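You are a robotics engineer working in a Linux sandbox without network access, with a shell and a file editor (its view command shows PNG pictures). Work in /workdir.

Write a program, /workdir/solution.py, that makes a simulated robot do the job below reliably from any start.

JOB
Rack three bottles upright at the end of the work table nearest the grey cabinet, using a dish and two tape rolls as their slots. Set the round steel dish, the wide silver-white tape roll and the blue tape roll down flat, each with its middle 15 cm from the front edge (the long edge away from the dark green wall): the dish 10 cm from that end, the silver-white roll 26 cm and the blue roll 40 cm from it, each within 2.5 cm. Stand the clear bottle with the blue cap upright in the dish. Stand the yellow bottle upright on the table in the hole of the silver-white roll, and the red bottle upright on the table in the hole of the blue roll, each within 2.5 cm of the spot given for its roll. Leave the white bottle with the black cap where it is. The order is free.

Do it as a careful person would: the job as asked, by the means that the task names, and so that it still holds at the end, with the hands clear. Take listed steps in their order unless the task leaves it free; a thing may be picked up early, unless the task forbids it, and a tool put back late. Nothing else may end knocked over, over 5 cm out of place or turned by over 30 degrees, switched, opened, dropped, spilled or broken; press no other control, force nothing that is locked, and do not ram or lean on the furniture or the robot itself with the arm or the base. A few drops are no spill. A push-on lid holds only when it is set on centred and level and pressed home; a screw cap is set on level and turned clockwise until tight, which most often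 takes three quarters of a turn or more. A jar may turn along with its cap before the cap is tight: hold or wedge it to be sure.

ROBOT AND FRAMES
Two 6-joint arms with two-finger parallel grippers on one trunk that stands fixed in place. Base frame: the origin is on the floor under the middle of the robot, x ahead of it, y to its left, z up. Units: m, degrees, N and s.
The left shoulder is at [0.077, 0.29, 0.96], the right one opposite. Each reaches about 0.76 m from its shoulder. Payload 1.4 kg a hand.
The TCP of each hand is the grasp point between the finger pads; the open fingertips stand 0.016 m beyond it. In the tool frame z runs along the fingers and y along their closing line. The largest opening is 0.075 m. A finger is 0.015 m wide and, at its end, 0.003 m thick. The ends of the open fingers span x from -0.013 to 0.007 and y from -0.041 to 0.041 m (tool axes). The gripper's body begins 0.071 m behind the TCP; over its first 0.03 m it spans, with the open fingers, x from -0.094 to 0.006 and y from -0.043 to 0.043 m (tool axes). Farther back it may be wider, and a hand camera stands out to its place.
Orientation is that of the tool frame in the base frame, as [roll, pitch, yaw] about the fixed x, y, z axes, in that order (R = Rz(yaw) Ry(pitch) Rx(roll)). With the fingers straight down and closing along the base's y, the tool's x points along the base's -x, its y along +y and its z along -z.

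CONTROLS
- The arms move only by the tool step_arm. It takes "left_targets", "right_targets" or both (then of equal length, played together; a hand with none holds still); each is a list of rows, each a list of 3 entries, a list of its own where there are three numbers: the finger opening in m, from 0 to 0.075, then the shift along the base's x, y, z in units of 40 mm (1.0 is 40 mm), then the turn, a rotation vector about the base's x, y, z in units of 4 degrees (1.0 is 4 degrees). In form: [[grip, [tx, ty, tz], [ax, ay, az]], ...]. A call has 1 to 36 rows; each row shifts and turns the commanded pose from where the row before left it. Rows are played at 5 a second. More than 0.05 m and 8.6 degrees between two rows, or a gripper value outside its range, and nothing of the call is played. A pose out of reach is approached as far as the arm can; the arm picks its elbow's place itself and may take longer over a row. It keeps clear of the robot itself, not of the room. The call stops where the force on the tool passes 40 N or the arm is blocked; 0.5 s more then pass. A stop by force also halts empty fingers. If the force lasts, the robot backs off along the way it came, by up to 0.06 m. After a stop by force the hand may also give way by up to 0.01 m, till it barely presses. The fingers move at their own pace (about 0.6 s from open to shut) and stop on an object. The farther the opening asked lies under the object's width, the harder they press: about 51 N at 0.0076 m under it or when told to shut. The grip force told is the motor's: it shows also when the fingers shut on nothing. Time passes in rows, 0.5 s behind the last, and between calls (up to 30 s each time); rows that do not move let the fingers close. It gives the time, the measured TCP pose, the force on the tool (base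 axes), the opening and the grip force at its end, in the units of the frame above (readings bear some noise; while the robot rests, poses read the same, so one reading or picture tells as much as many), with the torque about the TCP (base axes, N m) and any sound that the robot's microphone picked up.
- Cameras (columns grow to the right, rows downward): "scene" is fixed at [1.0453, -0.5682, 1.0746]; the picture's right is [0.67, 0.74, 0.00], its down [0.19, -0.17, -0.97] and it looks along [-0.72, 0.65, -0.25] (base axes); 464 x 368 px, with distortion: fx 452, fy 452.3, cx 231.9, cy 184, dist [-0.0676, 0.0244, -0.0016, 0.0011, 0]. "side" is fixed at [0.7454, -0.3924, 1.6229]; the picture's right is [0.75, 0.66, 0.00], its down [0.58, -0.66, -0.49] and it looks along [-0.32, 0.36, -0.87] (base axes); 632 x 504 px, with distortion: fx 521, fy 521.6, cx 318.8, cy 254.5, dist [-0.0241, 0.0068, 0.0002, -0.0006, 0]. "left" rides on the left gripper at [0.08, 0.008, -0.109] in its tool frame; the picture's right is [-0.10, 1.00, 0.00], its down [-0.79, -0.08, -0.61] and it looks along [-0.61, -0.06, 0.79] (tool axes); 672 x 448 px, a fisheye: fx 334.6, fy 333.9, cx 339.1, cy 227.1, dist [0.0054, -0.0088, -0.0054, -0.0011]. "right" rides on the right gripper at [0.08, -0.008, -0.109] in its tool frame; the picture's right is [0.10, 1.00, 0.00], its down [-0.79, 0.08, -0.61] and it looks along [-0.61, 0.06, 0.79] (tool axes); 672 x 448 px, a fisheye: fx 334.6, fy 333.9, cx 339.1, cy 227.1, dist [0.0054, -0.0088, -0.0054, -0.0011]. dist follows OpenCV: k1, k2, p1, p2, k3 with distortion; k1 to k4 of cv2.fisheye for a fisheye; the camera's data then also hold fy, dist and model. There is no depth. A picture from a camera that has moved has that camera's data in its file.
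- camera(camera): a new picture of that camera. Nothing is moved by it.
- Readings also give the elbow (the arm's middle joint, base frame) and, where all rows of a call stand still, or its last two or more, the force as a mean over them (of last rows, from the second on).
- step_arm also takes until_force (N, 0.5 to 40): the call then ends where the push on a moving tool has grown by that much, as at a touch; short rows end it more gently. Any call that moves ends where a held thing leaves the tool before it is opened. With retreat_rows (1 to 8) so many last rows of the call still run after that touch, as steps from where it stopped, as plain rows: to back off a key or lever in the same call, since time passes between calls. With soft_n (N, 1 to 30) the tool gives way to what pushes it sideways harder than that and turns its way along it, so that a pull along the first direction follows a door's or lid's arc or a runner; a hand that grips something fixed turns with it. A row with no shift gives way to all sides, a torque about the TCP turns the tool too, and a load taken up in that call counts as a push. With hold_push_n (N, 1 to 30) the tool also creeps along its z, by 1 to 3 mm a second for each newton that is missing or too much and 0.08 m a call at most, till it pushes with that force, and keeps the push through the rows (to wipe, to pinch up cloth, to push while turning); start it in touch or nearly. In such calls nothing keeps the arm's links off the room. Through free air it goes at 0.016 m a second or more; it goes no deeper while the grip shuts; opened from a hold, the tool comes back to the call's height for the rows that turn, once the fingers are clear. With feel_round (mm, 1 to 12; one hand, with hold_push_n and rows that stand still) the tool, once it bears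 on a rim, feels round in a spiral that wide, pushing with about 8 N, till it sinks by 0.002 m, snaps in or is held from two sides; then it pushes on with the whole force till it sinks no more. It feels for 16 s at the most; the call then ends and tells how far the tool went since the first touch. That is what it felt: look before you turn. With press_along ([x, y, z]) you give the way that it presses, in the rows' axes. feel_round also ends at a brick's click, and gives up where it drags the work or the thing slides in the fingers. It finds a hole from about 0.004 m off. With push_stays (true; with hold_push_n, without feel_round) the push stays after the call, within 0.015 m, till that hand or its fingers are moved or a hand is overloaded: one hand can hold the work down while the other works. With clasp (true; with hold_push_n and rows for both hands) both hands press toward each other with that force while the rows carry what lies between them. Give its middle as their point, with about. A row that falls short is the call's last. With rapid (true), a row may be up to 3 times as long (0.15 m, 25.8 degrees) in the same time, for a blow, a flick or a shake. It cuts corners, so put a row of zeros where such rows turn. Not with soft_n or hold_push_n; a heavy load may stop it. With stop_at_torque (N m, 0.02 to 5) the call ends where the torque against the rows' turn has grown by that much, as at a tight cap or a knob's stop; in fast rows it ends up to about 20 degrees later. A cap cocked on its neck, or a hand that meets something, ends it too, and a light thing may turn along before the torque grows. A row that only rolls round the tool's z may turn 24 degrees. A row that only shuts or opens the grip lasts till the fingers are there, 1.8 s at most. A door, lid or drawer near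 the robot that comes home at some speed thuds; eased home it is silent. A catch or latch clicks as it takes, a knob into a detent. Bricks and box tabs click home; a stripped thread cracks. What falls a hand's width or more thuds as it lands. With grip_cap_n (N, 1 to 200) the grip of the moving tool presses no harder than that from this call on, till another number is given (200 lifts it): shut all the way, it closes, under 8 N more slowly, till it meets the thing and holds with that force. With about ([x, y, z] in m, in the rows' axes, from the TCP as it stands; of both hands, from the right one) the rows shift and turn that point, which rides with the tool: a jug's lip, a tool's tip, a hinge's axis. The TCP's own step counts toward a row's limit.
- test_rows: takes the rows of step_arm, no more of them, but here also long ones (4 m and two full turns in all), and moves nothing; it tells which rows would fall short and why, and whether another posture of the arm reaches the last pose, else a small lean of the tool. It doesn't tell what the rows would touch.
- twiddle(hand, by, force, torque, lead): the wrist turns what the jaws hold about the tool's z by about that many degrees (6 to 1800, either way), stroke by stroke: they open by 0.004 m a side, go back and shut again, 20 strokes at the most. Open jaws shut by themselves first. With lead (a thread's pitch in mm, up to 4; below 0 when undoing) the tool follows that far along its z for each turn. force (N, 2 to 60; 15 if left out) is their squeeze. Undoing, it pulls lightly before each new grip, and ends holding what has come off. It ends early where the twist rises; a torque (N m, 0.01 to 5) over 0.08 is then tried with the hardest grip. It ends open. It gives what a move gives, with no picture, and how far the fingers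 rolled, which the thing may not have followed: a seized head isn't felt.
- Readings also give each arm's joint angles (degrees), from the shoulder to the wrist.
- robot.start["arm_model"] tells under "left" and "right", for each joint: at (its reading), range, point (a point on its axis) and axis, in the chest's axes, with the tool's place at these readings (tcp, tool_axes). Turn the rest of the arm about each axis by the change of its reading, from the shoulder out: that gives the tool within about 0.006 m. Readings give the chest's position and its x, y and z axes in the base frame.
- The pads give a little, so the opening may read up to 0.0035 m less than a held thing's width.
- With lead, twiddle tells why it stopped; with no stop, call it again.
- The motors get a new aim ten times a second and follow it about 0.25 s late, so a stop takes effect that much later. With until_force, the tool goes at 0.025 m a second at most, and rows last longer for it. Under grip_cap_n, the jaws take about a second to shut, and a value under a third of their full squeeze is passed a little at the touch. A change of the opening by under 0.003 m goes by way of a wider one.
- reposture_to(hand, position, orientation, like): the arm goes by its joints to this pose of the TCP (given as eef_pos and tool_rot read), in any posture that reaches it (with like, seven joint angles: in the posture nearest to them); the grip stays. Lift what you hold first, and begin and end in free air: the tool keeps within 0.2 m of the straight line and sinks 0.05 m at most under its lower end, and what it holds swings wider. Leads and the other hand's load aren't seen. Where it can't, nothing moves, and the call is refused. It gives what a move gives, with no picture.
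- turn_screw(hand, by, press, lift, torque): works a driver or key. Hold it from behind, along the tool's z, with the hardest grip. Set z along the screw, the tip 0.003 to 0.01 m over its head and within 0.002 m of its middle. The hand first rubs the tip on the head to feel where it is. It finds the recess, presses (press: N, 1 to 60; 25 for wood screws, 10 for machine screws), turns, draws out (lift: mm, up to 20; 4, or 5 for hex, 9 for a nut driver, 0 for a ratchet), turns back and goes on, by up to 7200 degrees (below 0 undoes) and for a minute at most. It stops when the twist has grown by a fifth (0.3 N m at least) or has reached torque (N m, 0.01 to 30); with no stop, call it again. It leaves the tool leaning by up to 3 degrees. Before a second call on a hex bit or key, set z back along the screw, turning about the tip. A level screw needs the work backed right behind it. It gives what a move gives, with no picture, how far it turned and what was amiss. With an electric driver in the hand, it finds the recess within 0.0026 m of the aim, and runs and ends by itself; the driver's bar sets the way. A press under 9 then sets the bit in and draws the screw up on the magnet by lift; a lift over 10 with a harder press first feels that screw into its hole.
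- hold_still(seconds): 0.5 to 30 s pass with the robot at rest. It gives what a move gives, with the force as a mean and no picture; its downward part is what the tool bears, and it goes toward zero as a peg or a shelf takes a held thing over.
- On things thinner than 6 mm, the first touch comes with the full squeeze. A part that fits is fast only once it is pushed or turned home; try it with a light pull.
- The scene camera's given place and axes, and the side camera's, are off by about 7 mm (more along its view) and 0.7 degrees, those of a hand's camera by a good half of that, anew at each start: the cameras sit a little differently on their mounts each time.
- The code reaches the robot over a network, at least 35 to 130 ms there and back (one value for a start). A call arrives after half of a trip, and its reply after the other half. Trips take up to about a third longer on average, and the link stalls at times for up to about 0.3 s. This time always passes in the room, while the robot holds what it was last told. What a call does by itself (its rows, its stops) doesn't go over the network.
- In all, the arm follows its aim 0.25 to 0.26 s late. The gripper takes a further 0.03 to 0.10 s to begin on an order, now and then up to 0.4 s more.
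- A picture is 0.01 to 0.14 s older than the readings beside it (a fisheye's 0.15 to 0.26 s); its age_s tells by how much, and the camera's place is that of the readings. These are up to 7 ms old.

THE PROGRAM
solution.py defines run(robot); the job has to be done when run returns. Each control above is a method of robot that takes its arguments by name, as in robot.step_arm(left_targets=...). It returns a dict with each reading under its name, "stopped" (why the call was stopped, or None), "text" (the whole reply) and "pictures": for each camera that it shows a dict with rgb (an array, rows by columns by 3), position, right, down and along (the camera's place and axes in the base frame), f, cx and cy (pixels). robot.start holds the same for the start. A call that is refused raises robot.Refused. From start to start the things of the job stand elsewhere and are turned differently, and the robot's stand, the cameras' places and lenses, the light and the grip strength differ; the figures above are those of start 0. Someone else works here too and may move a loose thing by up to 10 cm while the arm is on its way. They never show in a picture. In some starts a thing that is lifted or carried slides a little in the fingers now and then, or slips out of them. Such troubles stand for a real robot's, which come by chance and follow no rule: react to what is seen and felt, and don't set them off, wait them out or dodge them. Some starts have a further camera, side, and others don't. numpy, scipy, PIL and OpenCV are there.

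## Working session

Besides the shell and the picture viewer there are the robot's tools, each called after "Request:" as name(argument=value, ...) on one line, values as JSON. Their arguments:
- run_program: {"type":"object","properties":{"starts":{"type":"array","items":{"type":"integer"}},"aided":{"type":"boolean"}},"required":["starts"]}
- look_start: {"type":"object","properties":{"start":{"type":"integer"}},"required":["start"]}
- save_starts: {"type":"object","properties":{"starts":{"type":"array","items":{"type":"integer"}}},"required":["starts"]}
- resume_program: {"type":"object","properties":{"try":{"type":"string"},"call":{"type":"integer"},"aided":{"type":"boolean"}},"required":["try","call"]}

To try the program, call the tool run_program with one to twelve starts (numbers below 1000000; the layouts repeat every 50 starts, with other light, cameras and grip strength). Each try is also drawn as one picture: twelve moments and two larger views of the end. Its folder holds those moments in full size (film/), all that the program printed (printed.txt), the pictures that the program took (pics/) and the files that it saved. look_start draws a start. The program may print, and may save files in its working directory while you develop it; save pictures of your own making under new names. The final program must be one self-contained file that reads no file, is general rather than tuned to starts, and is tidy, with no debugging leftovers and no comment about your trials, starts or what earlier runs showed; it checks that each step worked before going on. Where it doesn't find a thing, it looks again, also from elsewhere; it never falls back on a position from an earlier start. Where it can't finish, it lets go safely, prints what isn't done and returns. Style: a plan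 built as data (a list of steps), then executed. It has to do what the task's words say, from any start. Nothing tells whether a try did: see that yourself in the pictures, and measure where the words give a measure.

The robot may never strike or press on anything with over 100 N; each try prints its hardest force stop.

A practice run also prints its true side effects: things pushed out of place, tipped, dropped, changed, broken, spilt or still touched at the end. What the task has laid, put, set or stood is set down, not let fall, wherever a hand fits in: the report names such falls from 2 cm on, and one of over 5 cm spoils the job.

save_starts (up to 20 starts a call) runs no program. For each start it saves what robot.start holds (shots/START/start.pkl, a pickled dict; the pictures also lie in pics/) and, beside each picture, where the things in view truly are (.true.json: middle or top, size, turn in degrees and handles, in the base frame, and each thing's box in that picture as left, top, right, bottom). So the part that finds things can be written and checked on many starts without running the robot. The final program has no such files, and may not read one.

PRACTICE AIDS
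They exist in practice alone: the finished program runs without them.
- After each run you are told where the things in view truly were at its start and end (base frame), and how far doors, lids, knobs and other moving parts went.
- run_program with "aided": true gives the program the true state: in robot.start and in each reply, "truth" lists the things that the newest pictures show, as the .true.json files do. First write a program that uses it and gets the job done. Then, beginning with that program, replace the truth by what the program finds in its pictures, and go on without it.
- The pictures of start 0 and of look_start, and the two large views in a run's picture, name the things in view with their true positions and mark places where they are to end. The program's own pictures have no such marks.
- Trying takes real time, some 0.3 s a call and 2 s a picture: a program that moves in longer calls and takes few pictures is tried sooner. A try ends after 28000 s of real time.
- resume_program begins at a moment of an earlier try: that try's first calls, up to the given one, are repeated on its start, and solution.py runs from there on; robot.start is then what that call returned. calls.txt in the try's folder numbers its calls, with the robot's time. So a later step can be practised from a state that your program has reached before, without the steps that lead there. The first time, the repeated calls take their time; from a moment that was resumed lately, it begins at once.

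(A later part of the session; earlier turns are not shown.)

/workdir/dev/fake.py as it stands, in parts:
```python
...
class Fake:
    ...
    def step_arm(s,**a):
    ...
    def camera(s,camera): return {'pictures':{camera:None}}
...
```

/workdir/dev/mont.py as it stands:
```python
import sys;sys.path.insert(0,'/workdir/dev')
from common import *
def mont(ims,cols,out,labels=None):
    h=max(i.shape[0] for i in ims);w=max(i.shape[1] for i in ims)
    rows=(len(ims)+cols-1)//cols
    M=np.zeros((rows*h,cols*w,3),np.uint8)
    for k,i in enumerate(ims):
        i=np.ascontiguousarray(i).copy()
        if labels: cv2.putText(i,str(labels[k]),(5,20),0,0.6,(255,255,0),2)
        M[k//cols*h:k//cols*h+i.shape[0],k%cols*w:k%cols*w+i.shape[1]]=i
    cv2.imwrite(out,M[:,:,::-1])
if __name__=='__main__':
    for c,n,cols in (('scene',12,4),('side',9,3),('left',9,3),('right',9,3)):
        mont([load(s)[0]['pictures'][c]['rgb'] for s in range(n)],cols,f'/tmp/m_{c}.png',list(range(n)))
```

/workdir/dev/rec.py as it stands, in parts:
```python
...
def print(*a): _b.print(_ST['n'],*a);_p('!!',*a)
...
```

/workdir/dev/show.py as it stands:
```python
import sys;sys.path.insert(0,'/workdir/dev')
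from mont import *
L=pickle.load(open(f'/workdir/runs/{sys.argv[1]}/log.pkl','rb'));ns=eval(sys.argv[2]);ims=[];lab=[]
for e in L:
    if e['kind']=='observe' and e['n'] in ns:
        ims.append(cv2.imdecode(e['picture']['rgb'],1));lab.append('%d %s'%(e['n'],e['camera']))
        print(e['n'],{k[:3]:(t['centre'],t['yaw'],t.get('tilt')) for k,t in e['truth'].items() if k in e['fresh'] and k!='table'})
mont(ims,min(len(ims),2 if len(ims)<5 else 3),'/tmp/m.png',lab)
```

View /workdir/runs/005_start14/film.png

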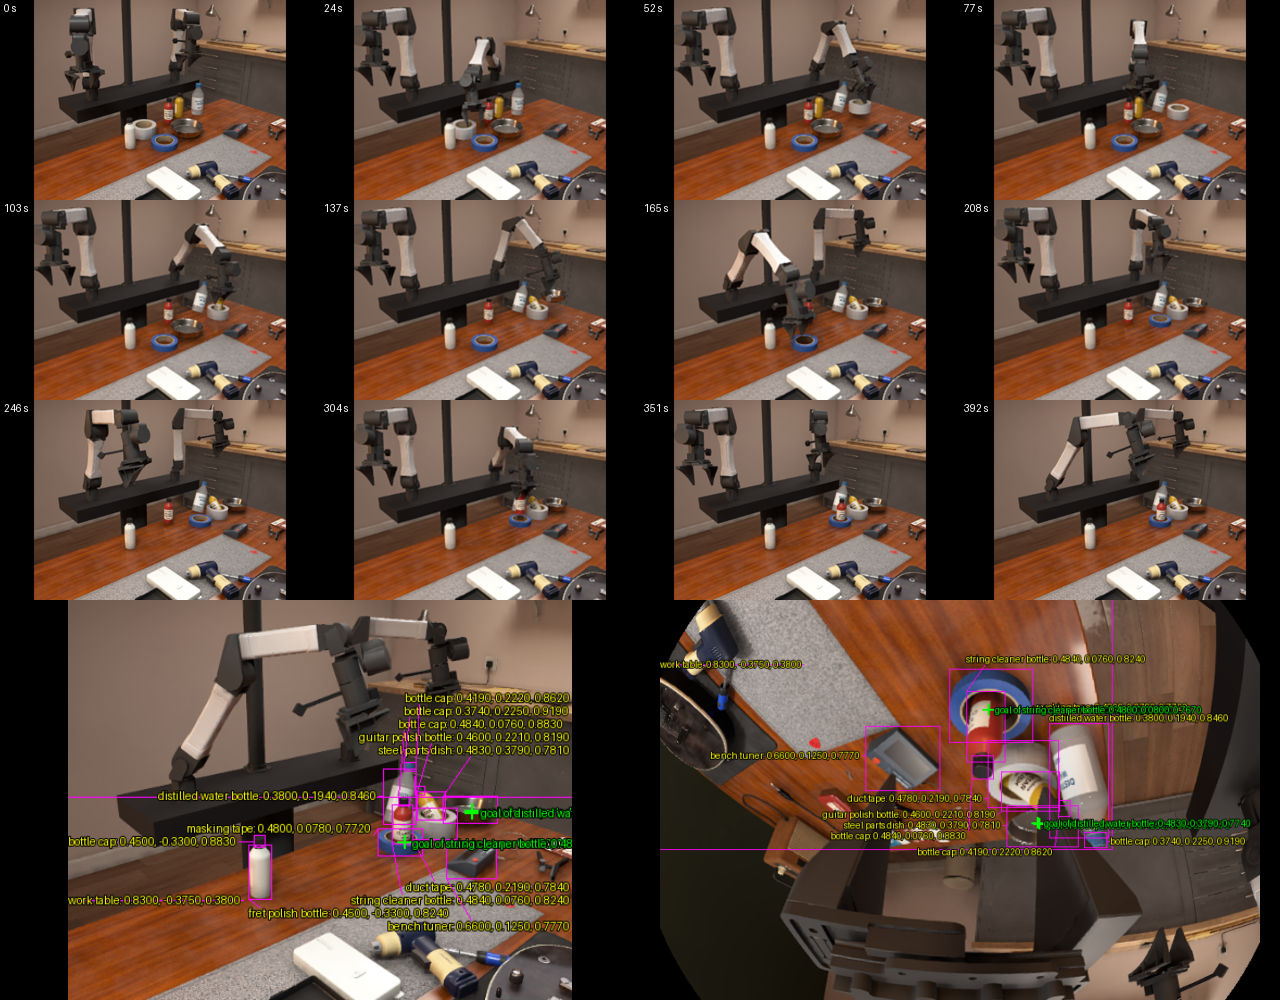

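```bash
cd /workdir; awk '$1>=15 && $1<=27 || $1>=52 && $1<=58' runs/005_start14/trace.txt | sed 's/ e=[-0-9,]*//g' | cut -c1-190;  python3 dev/show.py 005_start14 "list(range(19,29))+list(range(52,76))" | sed "s/'\(blu\|red\|whi\)': ([^)]*),\?//g" | cut -c1-230; python3 dev/show.py 005_start14 "list(range(19,29))+list(range(51,56))" >/dev/null; ls runs/005_start14/film
```

```text
   15 t= 31.8 l n= 7 d=[ 2.4 -5.1 26.1] p=[ 415.5 -156.3  814.1] g=21.2/0.0 gf=57 F=[ 3.  -4.4 -4.5] 
   16 LOOK left 0.4s blu 0.3/1.00 | red 0.2/0.94 | whi 0.2/0.57 | sil* 0.7/0.98 tilt 3/3 | dis 0.7/0.85 | tab 0.90
   17 t= 36.0 l n=36 d=[ 79.7 418.9  48.5] p=[521.3 -83.  957.2] g=21.2/0.0 gf=58 F=[-3.2  2.9 -1.2] [left hand out of reach, approached as far as the arm can: row 14 (row 14: the arm can't 
   18 t= 37.6 l n= 5 d=[  0.2  -0.  -39.8] p=[516.9 -78.6 902.8] g=21.2/0.0 gf=57 F=[-3.1  2.6 -3.8] 
   19 LOOK left 0.6s whi 1.0/0.71 | sil* 0.7/0.97 tilt 4/2 | dis 0.4/0.77 | tab 0.00
   20 t= 45.6 l n=33 d=[-12.6 341.6  -2.9] p=[502.2 257.4 899.5] g=21.2/0.0 gf=57 F=[ 5.9 -0.8 -2.2] 
   21 t= 47.2 l n= 5 d=[ 2.3  4.8 -0. ] p=[504.7 262.1 900.2] g=21.2/0.0 gf=57 F=[ 2.6 -1.  -2. ] 
   22 t= 51.8 l n=12 d=[  1.5  -0.  -86.2] p=[506.4 262.5 822.3] g=21.2/0.0 gf=57 F=[-0.4  0.   0.6] 
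   23 LOOK left 0.8s cle 0.2/0.33 tilt 0/24 | sil* 0.7/0.98 tilt 5/4 | dis 0.4/0.74 | tab 0.98
   24 t= 54.6 l n= 6 d=[-13.8   0.1   1.1] p=[489.6 263.9 815.3] g=21.2/0.0 gf=57 F=[-1.4 -0.1 -3.7] 
   25 t= 57.0 l n= 7 d=[  3.   -1.6 -31.1] p=[496.1 263.  793.4] g=21.2/0.0 gf=56 F=[0.4 0.5 0.3] 
   26 t= 58.7 l n= 5 d=[-3.5 -0.7 -9.2] p=[495.7 261.9 788. ] g=21.2/0.0 gf=57 F=[-2.2  0.6  2.8] 
   27 t= 60.3 l n= 4 d=[0. 0. 0.] p=[497.8 261.3 789.1] g=55.3/55.2 gf=0 F=[-2.2  0.6  1.6] 
   52 t=110.0 l n=15 d=[  0.7  -0.2 121.1] p=[480.8 222.  935.8] g=75.1/75.0 gf=0 F=[-2.4  0.5 -2.3] 
   53 LOOK left 0.7s blu 0.8/0.82 | yel 0.9/0.84 | red 0.5/0.80 | cle MISSING | whi 0.3/0.88 | sil 0.9/0.96 | dis 1.0/0.87 | tab 1.00
   54 t=113.8 l n=11 d=[  -7.4 -127.8   60.4] p=[ 474.2   95.  1003.5] g=36.0/36.0 gf=0 F=[ 4.7 -0.8  2.3] 
   55 LOOK left 0.8s blu 0.9/0.87 | yel 0.9/0.86 | cle MISSING | whi 1.0/0.80 | sil 0.9/0.96 | dis 1.0/0.77 | tab 1.00
   56 t=117.7 l n=11 d=[  37.1  -79.9 -166.3] p=[512.7  12.7 845.1] g=36.0/36.0 gf=0 F=[-1.5  0.9  1.5] 
   57 LOOK left 0.5s blu 0.8/0.91 | cle MISSING | whi 0.4/0.90 | sil 0.2/0.96 | dis 0.9/0.81 | tab 0.00
   58 t=121.1 l n= 8 d=[ -0.8   1.3 -41.6] p=[513.3  13.2 805.4] g=36.0/36.0 gf=0 F=[-0.2  0.4  1.9] 
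19 {'dis': ([0.515, -0.06, 0.781], -90.0, 0), 'cle': ([0.387, 0.159, 0.844], 67.0, 0), 'sil': ([0.485, -0.123, 0.885], 91.0, 2), 'yel': ([0.355, 0.049, 0.824], -89.0, 0),   }
23 {'dis': ([0.515, -0.06, 0.781], -90.0, 0), 'cle': ([0.38, 0.194, 0.846], 64.0, 24), 'sil': ([0.494, 0.217, 0.819], 103.0, 4), 'yel': ([0.355, 0.049, 0.824], -89.0, 0),  }
28 {'dis': ([0.515, -0.06, 0.781], -90.0, 0), 'cle': ([0.38, 0.194, 0.846], 64.0, 24), 'sil': ([0.484, 0.219, 0.784], 103.0, 0), 'yel': ([0.355, 0.049, 0.824], -89.0, 0),  }
53 {'dis': ([0.515, -0.06, 0.781], -90.0, 0), 'cle': ([0.38, 0.194, 0.846], 64.0, 24), 'sil': ([0.484, 0.219, 0.784], 103.0, 0), 'yel': ([0.485, 0.22, 0.824], -29.0, 0),  }
55 {'dis': ([0.515, -0.06, 0.781], -90.0, 0), 'cle': ([0.38, 0.194, 0.846], 64.0, 24), 'sil': ([0.484, 0.219, 0.784], 103.0, 0), 'yel': ([0.485, 0.22, 0.824], -29.0, 0),   }
57 {'dis': ([0.515, -0.06, 0.781], -90.0, 0), 'cle': ([0.38, 0.194, 0.846], 64.0, 24), 'sil': ([0.484, 0.219, 0.784], 103.0, 0), 'yel': ([0.485, 0.22, 0.824], -29.0, 0),  }
59 {'dis': ([0.515, -0.06, 0.781], -90.0, 0), 'cle': ([0.38, 0.194, 0.846], 64.0, 24), 'sil': ([0.484, 0.219, 0.784], 103.0, 0), 'yel': ([0.485, 0.22, 0.824], -29.0, 0),  }
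64 {'dis': ([0.508, -0.052, 0.8], -92.0, 1), 'cle': ([0.38, 0.194, 0.846], 64.0, 24), 'sil': ([0.484, 0.219, 0.784], 103.0, 0), 'yel': ([0.485, 0.22, 0.824], -29.0, 0),  }
66 {'dis': ([0.481, 0.362, 0.838], -33.0, 5), 'cle': ([0.38, 0.194, 0.846], 64.0, 24), 'sil': ([0.478, 0.219, 0.784], 104.0, 0), 'yel': ([0.46, 0.221, 0.819], -18.0, 43),   }
69 {'dis': ([0.482, 0.379, 0.798], -32.0, 2), 'cle': ([0.38, 0.194, 0.846], 64.0, 24), 'sil': ([0.478, 0.219, 0.784], 104.0, 0), 'yel': ([0.46, 0.221, 0.819], -18.0, 43),   }
72 {'dis': ([0.483, 0.379, 0.781], -32.0, 0), 'cle': ([0.38, 0.194, 0.846], 64.0, 24), 'sil': ([0.478, 0.219, 0.784], 104.0, 0), 'yel': ([0.46, 0.221, 0.819], -18.0, 43),   }
74 {'dis': ([0.483, 0.379, 0.781], -32.0, 0), 'cle': ([0.38, 0.194, 0.846], 64.0, 24), 'sil': ([0.478, 0.219, 0.784], 104.0, 0), 'yel': ([0.46, 0.221, 0.819], -18.0, 43),   }
00_0s.png
01_24s.png
02_52s.png
03_77s.png
04_103s.png
05_137s.png
06_165s.png
07_208s.png
08_246s.png
09_304s.png
10_351s.png
11_392s.png
```

View /tmp/m.png

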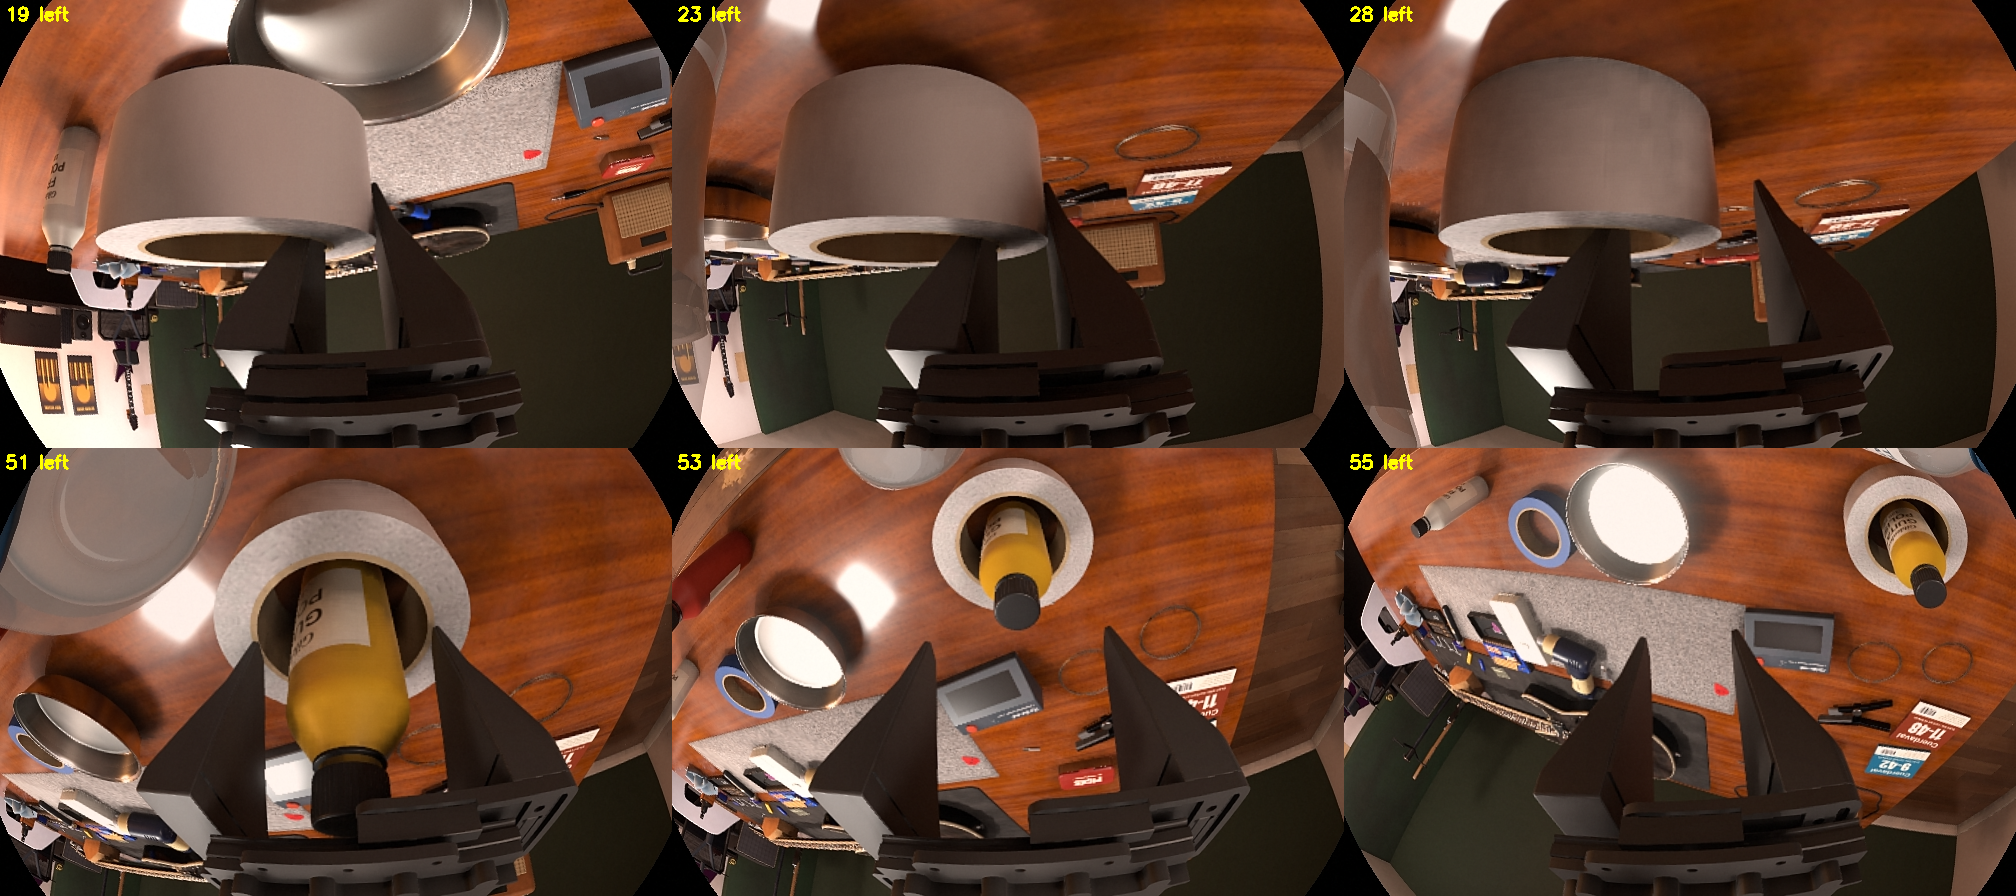

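```bash
cd /workdir; grep -h "out of reach\|STOP" runs/005_*/trace.txt | cut -c1-420; awk '$1>=63 && $1<=68' runs/005_start14/trace.txt | cut -c1-200; echo; awk '$1>=38 && $1<=49' runs/005_start7/trace.txt | sed 's/\(blu\|red\|whi\|yel\|sil\) [^|]*| //g' | cut -c1-190; python3 dev/show.py 005_start7 "list(range(38,58))" | sed "s/'\(blu\|red\|whi\|yel\)': ([^)]*),\?//g" | cut -c1-230; echo;  awk '$1>=12 && $1<=24 || $1>=114 && $1<=122' runs/005_start12/trace.txt | sed 's/\(cle\|red\|whi\|yel\|sil\) [^|]*| //g' | cut -c1-150;python3 dev/show.py 005_start12 "list(range(12,24))+list(range(114,126))" | sed "s/'\(cle\|red\|whi\|yel\|sil\)': ([^)]*),\?//g" | cut -c1-230
```

```text
   17 t= 32.6 l n=32 d=[-88.7 365.3  10.7] p=[551.3  51.  905.4] g=0.0/0.0 gf=44 F=[-6.1  2.4 -0.6] STOP stopped in row 9 (left hand): the held thing left the tool; the commanded pose is now the measured one[stopped in row 9 (left hand): the held thing left the tool; the commanded pose is now the measured one]
   67 t=120.0 r n=13 d=[ 167.3   44.5 -157.8] p=[ 236.7 -245.5  988.3] g=55.0/55.0 gf=0 F=[-1.   2.2  0.9] [right hand out of reach, approached as far as the arm can: row 3 (row 3: the arm would meet the robot's body; short by 0.027 m and 0.0 degrees)]
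   23 t= 48.5 l n= 4 d=[0. 0. 0.] p=[441.3 334.  792.9] g=36.5/36.4 gf=0 F=[ 0.1 -0.2  0.2] [left hand out of reach, approached as far as the arm can: row 1 (row 1: the arm can't take that pose from this posture; short by 0.0 m and 4.0 degrees)]
   17 t= 36.0 l n=36 d=[ 79.7 418.9  48.5] p=[521.3 -83.  957.2] g=21.2/0.0 gf=58 F=[-3.2  2.9 -1.2] [left hand out of reach, approached as far as the arm can: row 14 (row 14: the arm can't take that pose from this posture; short by 0.01 m and 0.0 degrees)]
   67 t=128.5 l n= 4 d=[0. 0. 0.] p=[477.4 374.1 937. ] g=62.7/62.8 gf=0 F=[-0.2 -0.1  0.1] [left hand out of reach, approached as far as the arm can: row 1 (row 1: the arm can't take that pose from this posture; short by 0.0 m and 3.0 degrees)]
    9 t= 23.3 r n=12 d=[ 156.2  -37.3 -166.9] p=[ 240.8 -288.3  965.5] g=55.1/55.0 gf=0 F=[-0.9  2.6  3.3] [right hand out of reach, approached as far as the arm can: row 3 (row 3: the arm would meet the robot's body; short by 0.006 m and 0.0 degrees)]
   53 t= 94.8 r n=13 d=[ 167.    40.5 -161.6] p=[ 210.4 -281.6  996.4] g=55.0/55.0 gf=0 F=[-1.  -2.4  2. ] [right hand out of reach, approached as far as the arm can: row 1 (row 1: the arm would meet the robot's body; short by 0.003 m and 0.0 degrees)]
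   63 t=129.0 l n= 7 d=[ 8.5 -7.2 26.3] p=[508.9  20.4 817. ] g=4.3/0.0 gf=57 F=[ 5.  -2.1 -4.5] 
   64 LOOK left 0.4s blu 0.5/0.87 e=0,0,1 | cle MISSING | whi 0.2/0.93 e=0,-2,0 | sil 0.2/0.94 e=0,1,0 | dis* 0.7/0.86 e=1,2,0 tilt 3/1 | tab 0.00
   65 t=137.3 l n=34 d=[-87.  381.4   7.4] p=[419.1 389.7 844.8] g=4.3/0.0 gf=57 F=[-1.1 -0.6 -0.5] 
   66 LOOK left 0.8s cle MISSING | sil 0.3/0.91 e=4,1,0 | dis* 0.7/0.83 e=0,3,-1 tilt 3/5 | tab 0.53
   67 t=140.1 l n= 6 d=[-0.2 14.5  0.9] p=[417.2 403.3 842. ] g=4.3/0.0 gf=57 F=[-5.1 -3.1 -2.5] 
   68 t=142.8 l n= 8 d=[  0.4   0.7 -37.1] p=[419.3 405.2 809.2] g=4.3/0.0 gf=57 F=[ 0.2 -0.4 -0.4] 

   38 LOOK left 0.3s cle* 0.8/0.95 e=-1,2,0 tilt 2/3 | dis 1.0/0.96 e=-2,2,0 | tab 0.90
   39 t= 76.0 l n=24 d=[131.2 191.5  55.6] p=[529.6 370.9 994.6] g=28.1/0.0 gf=56 F=[9.6 0.9 0.5] 
   40 LOOK left 0.2s cle* 0.8/0.79 e=-2,3,-1 tilt 1/1 | dis 0.4/1.00 e=-2,2,0 | tab 1.00
   41 t= 78.0 l n= 5 d=[-0.   6.8 -0.2] p=[ 528.7  376.2 1001.3] g=28.1/0.0 gf=55 F=[-5.7 -1.2 -6.1] 
   42 t= 80.9 l n= 8 d=[  1.6   1.2 -44.5] p=[531.5 377.9 947.8] g=28.1/0.0 gf=55 F=[ 9.7  1.1 -0.8] 
   43 LOOK left 0.2s cle* 0.8/0.84 e=-2,2,0 tilt 1/1 | dis 0.5/0.98 e=-2,2,0 | tab 1.00
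   44 t= 82.9 l n= 5 d=[-1.9  0.  -7.5] p=[529.6 377.6 944.2] g=28.1/0.0 gf=56 F=[9.1 0.7 0.5] 
   45 t= 84.6 l n= 4 d=[0. 0. 0.] p=[531.  377.2 945.6] g=62.2/62.1 gf=0 F=[ 4.1  0.3 -1.1] 
   46 LOOK left 0.6s cle 0.9/0.70 e=-1,3,0 tilt 0/1 | dis 0.5/0.96 e=-2,1,0 | tab 1.00
   47 t= 88.0 l n=10 d=[-0.6 -0.1 63.3] p=[ 533.8  379.  1024.9] g=62.2/62.1 gf=0 F=[-8.5 -1.7 -4.4] 
   48 LOOK left 0.2s cle 0.8/0.87 e=-1,3,0 | dis 0.4/1.00 e=-1,1,0 | tab 1.00
   49 t= 91.5 l n=12 d=[-210.7 -105.8    8. ] p=[ 327.   272.6 1028.8] g=75.1/75.0 gf=0 F=[3.8 0.8 2.3] 
38 {'dis': ([0.535, 0.377, 0.781], -59.0, 0), 'cle': ([0.399, 0.188, 0.86], -168.0, 3), 'sil': ([0.45, -0.2, 0.784], -90.0, 0),    }
40 {'dis': ([0.535, 0.377, 0.781], -59.0, 0), 'cle': ([0.536, 0.369, 0.908], -138.0, 1), 'sil': ([0.45, -0.2, 0.784], -90.0, 0),    }
43 {'dis': ([0.535, 0.377, 0.781], -59.0, 0), 'cle': ([0.536, 0.376, 0.861], -138.0, 1), 'sil': ([0.45, -0.2, 0.784], -90.0, 0),   }
46 {'dis': ([0.535, 0.377, 0.781], -59.0, 0), 'cle': ([0.532, 0.392, 0.858], -139.0, 1), 'sil': ([0.45, -0.2, 0.784], -90.0, 0),   }
48 {'dis': ([0.535, 0.377, 0.781], -59.0, 0), 'cle': ([0.532, 0.393, 0.858], -139.0, 0), 'sil': ([0.45, -0.2, 0.784], -90.0, 0),    }
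50 {'dis': ([0.535, 0.377, 0.781], -59.0, 0), 'cle': ([0.532, 0.393, 0.858], -139.0, 0), 'sil': ([0.45, -0.2, 0.784], -90.0, 0),    }
51 {'dis': ([0.535, 0.377, 0.781], -59.0, 0), 'cle': ([0.532, 0.393, 0.858], -139.0, 0), 'sil': ([0.45, -0.2, 0.784], -90.0, 0),    }
52 {'dis': ([0.535, 0.377, 0.781], -59.0, 0), 'cle': ([0.532, 0.393, 0.858], -139.0, 0), 'sil': ([0.45, -0.2, 0.784], -90.0, 0),    }
54 {'dis': ([0.535, 0.377, 0.781], -59.0, 0), 'cle': ([0.532, 0.393, 0.858], -139.0, 0), 'sil': ([0.45, -0.2, 0.784], -90.0, 0),    }
56 {'dis': ([0.535, 0.377, 0.781], -59.0, 0), 'cle': ([0.532, 0.393, 0.858], -139.0, 0), 'sil': ([0.453, -0.23, 0.784], -89.0, 0),    }

   12 t= 24.0 l n= 5 d=[-1.  -0.1 -6.1] p=[521.    3.1 806.7] g=36.0/36.0 gf=0 F=[ 2.1 -0.3  1.9] 
   13 t= 25.6 l n= 4 d=[0. 0. 0.] p=[520.3   4.9 804.6] g=2.6/0.0 gf=58 F=[-1.1  0.9  1.4] 
   14 t= 27.5 l n= 7 d=[-0.2  0.1 30. ] p=[512.3  10.4 808.9] g=2.6/0.0 gf=58 F=[-1.7  0.9 -4.2] 
   15 t= 29.7 l n= 7 d=[ 7.8 -5.4 25.7] p=[517.7   8.4 830.7] g=2.2/0.0 gf=58 F=[ 1.9 -0.3 -4.1] 
   16 LOOK left 0.3s blu 0.7/0.87 e=-1,0,0 | dis* 0.8/0.80 e=-2,3,2 tilt 2/2 | tab 0.00
   17 t= 32.6 l n=32 d=[-88.7 365.3  10.7] p=[551.3  51.  905.4] g=0.0/0.0 gf=44 F=[-6.1  2.4 -0.6] STOP stopped in row 9 (left hand): the held thing 
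   18 t= 36.0 l n=14 d=[-1.1  0.5 90.6] p=[551.1  47.9 993.2] g=0.0/0.0 gf=44 F=[ 9.3 -3.   3.4] 
   19 t= 39.8 l n=16 d=[-233.   218.4   39.2] p=[ 319.3  263.7 1036.8] g=74.6/75.0 gf=0 F=[ 3.8 -1.8  2.6] 
   20 LOOK scene 0.8s blu 1.0/0.90 e=-1,0,0 | dis 1.0/0.85 e=-1,2,0 | tab 0.97
   21 LOOK side 0.3s blu 1.0/0.91 e=-1,1,0 | dis 1.0/0.93 e=-1,1,0 | tab 0.96
   22 LOOK left 0.4s blu 0.9/0.79 e=-1,1,0 | dis 1.0/0.74 e=0,1,0 | tab 0.88
   23 t= 44.7 l n=12 d=[ 147.3 -150.2  -34.5] p=[ 462.3  118.9 1003.4] g=35.5/36.0 gf=0 F=[-5.9  2.  -2.2] 
   24 LOOK left 0.3s blu 1.0/0.80 e=-1,0,0 | dis 1.0/0.81 e=0,1,0 | tab 1.00
  114 t=224.4 r n= 8 d=[ -1.5  -0.8 -40.8] p=[ 522.2 -305.1  787.3] g=51.5/52.0 gf=0 F=[-5.5 -0.6  1.7] 
  115 LOOK right 0.2s blu 0.8/0.96 e=0,2,0 | tab 0.62
  116 t=226.3 r n= 5 d=[ 0.5  0.1 -4.7] p=[ 521.8 -305.   783.6] g=51.5/52.0 gf=0 F=[-4.1  0.   1.3] 
  117 t=227.9 r n= 4 d=[0. 0. 0.] p=[ 523.3 -305.5  783.8] g=18.6/0.0 gf=58 F=[-0.1 -0.4  1.2] 
  118 t=229.8 r n= 7 d=[-0.1 -0.  30. ] p=[ 517.3 -305.6  796.8] g=17.4/0.0 gf=58 F=[ 1.7 -0.6 -2.8] 
  119 LOOK right 0.4s blu* 0.7/0.99 e=0,2,2 tilt 0/0 | tab 0.69
  120 LOOK right 0.2s blu* 0.7/0.99 e=1,2,2 tilt 0/0 | tab 0.62
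  121 t=232.8 r n= 6 d=[-0.6  0.  27. ] p=[ 516.1 -305.4  822.9] g=17.4/0.0 gf=58 F=[ 0.8 -0.2 -3.7] 
  122 LOOK right 0.2s blu* 0.7/0.97 e=0,2,1 tilt 1/1 | tab 0.75
16 {'dis': ([0.507, -0.056, 0.797], -92.0, 2),    'blu': ([0.53, -0.26, 0.772], -90.0, 0), }
20 {'dis': ([0.51, -0.036, 0.781], -98.0, 0),    'blu': ([0.53, -0.26, 0.772], -90.0, 0),  }
21 {'dis': ([0.51, -0.036, 0.781], -98.0, 0),    'blu': ([0.53, -0.26, 0.772], -90.0, 0),  }
22 {'dis': ([0.51, -0.036, 0.781], -98.0, 0),    'blu': ([0.53, -0.26, 0.772], -90.0, 0),  }
115 {'dis': ([0.484, 0.328, 0.781], -56.0, 0),    'blu': ([0.53, -0.26, 0.772], -90.0, 0),  }
119 {'dis': ([0.484, 0.328, 0.781], -56.0, 0),    'blu': ([0.519, -0.26, 0.774], -88.0, 0),  }
120 {'dis': ([0.484, 0.328, 0.781], -56.0, 0),    'blu': ([0.519, -0.26, 0.774], -88.0, 0),  }
122 {'dis': ([0.484, 0.328, 0.781], -56.0, 0),    'blu': ([0.518, -0.259, 0.801], -88.0, 1),  }
124 {'dis': ([0.484, 0.328, 0.781], -56.0, 0),    'blu': ([0.523, -0.26, 0.791], -88.0, 1),  }
```

```bash
cd /workdir; awk '$1>=33 && $1<=37' runs/005_start7/trace.txt | sed 's/\(blu\|red\|whi\|yel\|sil\) [^|]*| //g' | cut -c1-190; cat > solution.py <<'E'
def run(robot):
    def show(tag,r):
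        t=robot.camera(camera='left')['truth']
        print(tag,r['left_eef_pos'],r['left_finger_gap'],r['left_ft_force'],[(x['centre'],x['tilt']) for x in t if x['name']=='distilled water bottle' or (x['name']=='bottle cap' and x['centre'][2]>0.91)])
    show('start',robot.start)
    for g in (0.028,0.031,0.034,0.038,0.044,0.052,0.062):
        show(g,robot.step_arm(left_targets=[[g,[0,0,0],[0,0,0]]]*3))
E
```

```text
   33 t= 64.0 l n= 8 d=[  1.1  -0.7 -46.7] p=[406.  180.4 936.8] g=66.2/66.0 gf=0 F=[0.1 0.5 2.1] 
   34 LOOK left 0.4s cle 1.0/0.96 e=-1,2,0 | dis 1.0/0.96 e=-2,1,0 | tab 0.91
   35 t= 66.1 l n= 5 d=[-1.3 -0.2 -6.7] p=[405.2 180.3 930.4] g=66.2/66.0 gf=0 F=[-0.5  1.2  1.9] 
   36 t= 67.9 l n= 4 d=[0. 0. 0.] p=[405.  180.1 929.8] g=28.1/0.0 gf=55 F=[-1.3  0.7  1.3] 
   37 t= 70.0 l n= 7 d=[-0.2  0.1 30. ] p=[397.8 182.9 946. ] g=28.1/0.0 gf=56 F=[-4.   1.9 -5.4] 
```

Request:
resume_program(try="005_start7", call=44, aided=true)

```text
start 7: the program ran to its end; ended at 93 s after 15 calls; force stops 0; side effects: none; picture: runs/006_start7/film.png
truly, at the start (base frame, m): steel parts dish middle [0.565, -0.06, 0.781], turned -90.0 degrees; work table middle [0.88, -0.375, 0.38], turned -90.0 degrees; distilled water bottle middle [0.41, 0.184, 0.844], turned -167.0 degrees; stock parts dish top [0.565, -0.06, 0.774], turned -90.0 degrees; duct tape middle [0.45, -0.2, 0.784], turned -90.0 degrees; guitar polish bottle middle [0.416, 0.081, 0.824], turned -1.0 degrees; masking tape middle [0.58, -0.21, 0.772], turned -90.0 degrees; string cleaner bottle middle [0.445, -0.091, 0.824], turned 161.0 degrees; bottle cap middle [0.41, 0.184, 0.923], turned -168.0 degrees; bottle cap middle [0.416, 0.081, 0.883], turned -1.0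 degrees; bottle cap middle [0.5, -0.33, 0.883], turned -90.0 degrees; fret polish bottle middle [0.5, -0.33, 0.824], turned -90.0 degrees; bottle cap middle [0.445, -0.091, 0.883], turned 161.0 degrees
truly, at the end (base frame, m): steel parts dish middle [0.535, 0.377, 0.781], turned -59.0 degrees; work table middle [0.88, -0.375, 0.38], turned -90.0 degrees; distilled water bottle middle [0.534, 0.384, 0.858], turned -140.0 degrees; stock parts dish top [0.535, 0.377, 0.774], turned -59.0 degrees; duct tape middle [0.45, -0.2, 0.784], turned -90.0 degrees; guitar polish bottle middle [0.416, 0.081, 0.824], turned -1.0 degrees; masking tape middle [0.58, -0.21, 0.772], turned -90.0 degrees; string cleaner bottle middle [0.445, -0.091, 0.824], turned 161.0 degrees; bottle cap middle [0.534, 0.384, 0.937], turned -140.0 degrees; old string coil middle [0.7, 0.345, 0.762], turned -90.0 degrees; old string coil middle [0.73, 0.245, 0.762], turned -90.0 degrees; bottle cap middle [0.416, 0.081, 0.883], turned -1.0 degrees; bottle cap middle [0.5, -0.33, 0.883], turned -90.0 degrees; string packet middle [0.835, 0.385, 0.763], turned -95.0 degrees; bench tuner middle [0.71, 0.125, 0.777], turned -82.0 degrees; capo lever middle [0.823, 0.249, 0.769], turned to -0.0 degrees (shut 0.0, open 30.0)
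truly, parts that move: tuner power button slides from 0 (shut) to 2 (open) mm: -0 at the start, -0 to -0 on the way, -0 at the end; capo lever turns from 0 (shut) to 30 (open) degrees: -0 at the start, -0 to -0 on the way, -0 at the end
start [0.5298, 0.3776, 0.9442] 0.0281 [6.2, 0.7, -0.5] [([0.535, 0.376, 0.858], 1), ([0.536, 0.376, 0.938], 1)]
0.028 [0.5297, 0.3776, 0.9442] 0.0281 [6.2, 0.3, 0.3] [([0.535, 0.376, 0.858], 0), ([0.536, 0.376, 0.938], 1)]
0.031 [0.5319, 0.3779, 0.9449] 0.0311 [5.9, -0.1, -0.5] [([0.536, 0.38, 0.859], 3), ([0.537, 0.377, 0.938], 3)]
0.034 [0.5334, 0.3783, 0.9506] 0.034 [6.4, 0.8, 1.1] [([0.535, 0.381, 0.859], 2), ([0.536, 0.379, 0.938], 2)]
0.038 [0.5336, 0.3786, 0.9514] 0.0385 [3.6, 0.6, 0.0] [([0.535, 0.382, 0.858], 1), ([0.536, 0.381, 0.938], 1)]
0.044 [0.5335, 0.3788, 0.9514] 0.0444 [2.7, -0.2, -0.2] [([0.534, 0.384, 0.858], 0), ([0.534, 0.384, 0.937], 0)]
0.052 [0.5336, 0.3786, 0.9515] 0.0522 [1.3, -0.5, -1.1] [([0.534, 0.384, 0.858], 0), ([0.534, 0.384, 0.937], 0)]
0.062 [0.5336, 0.3789, 0.9516] 0.0622 [2.1, -0.6, -1.0] [([0.534, 0.384, 0.858], 0), ([0.534, 0.384, 0.937], 0)]
```

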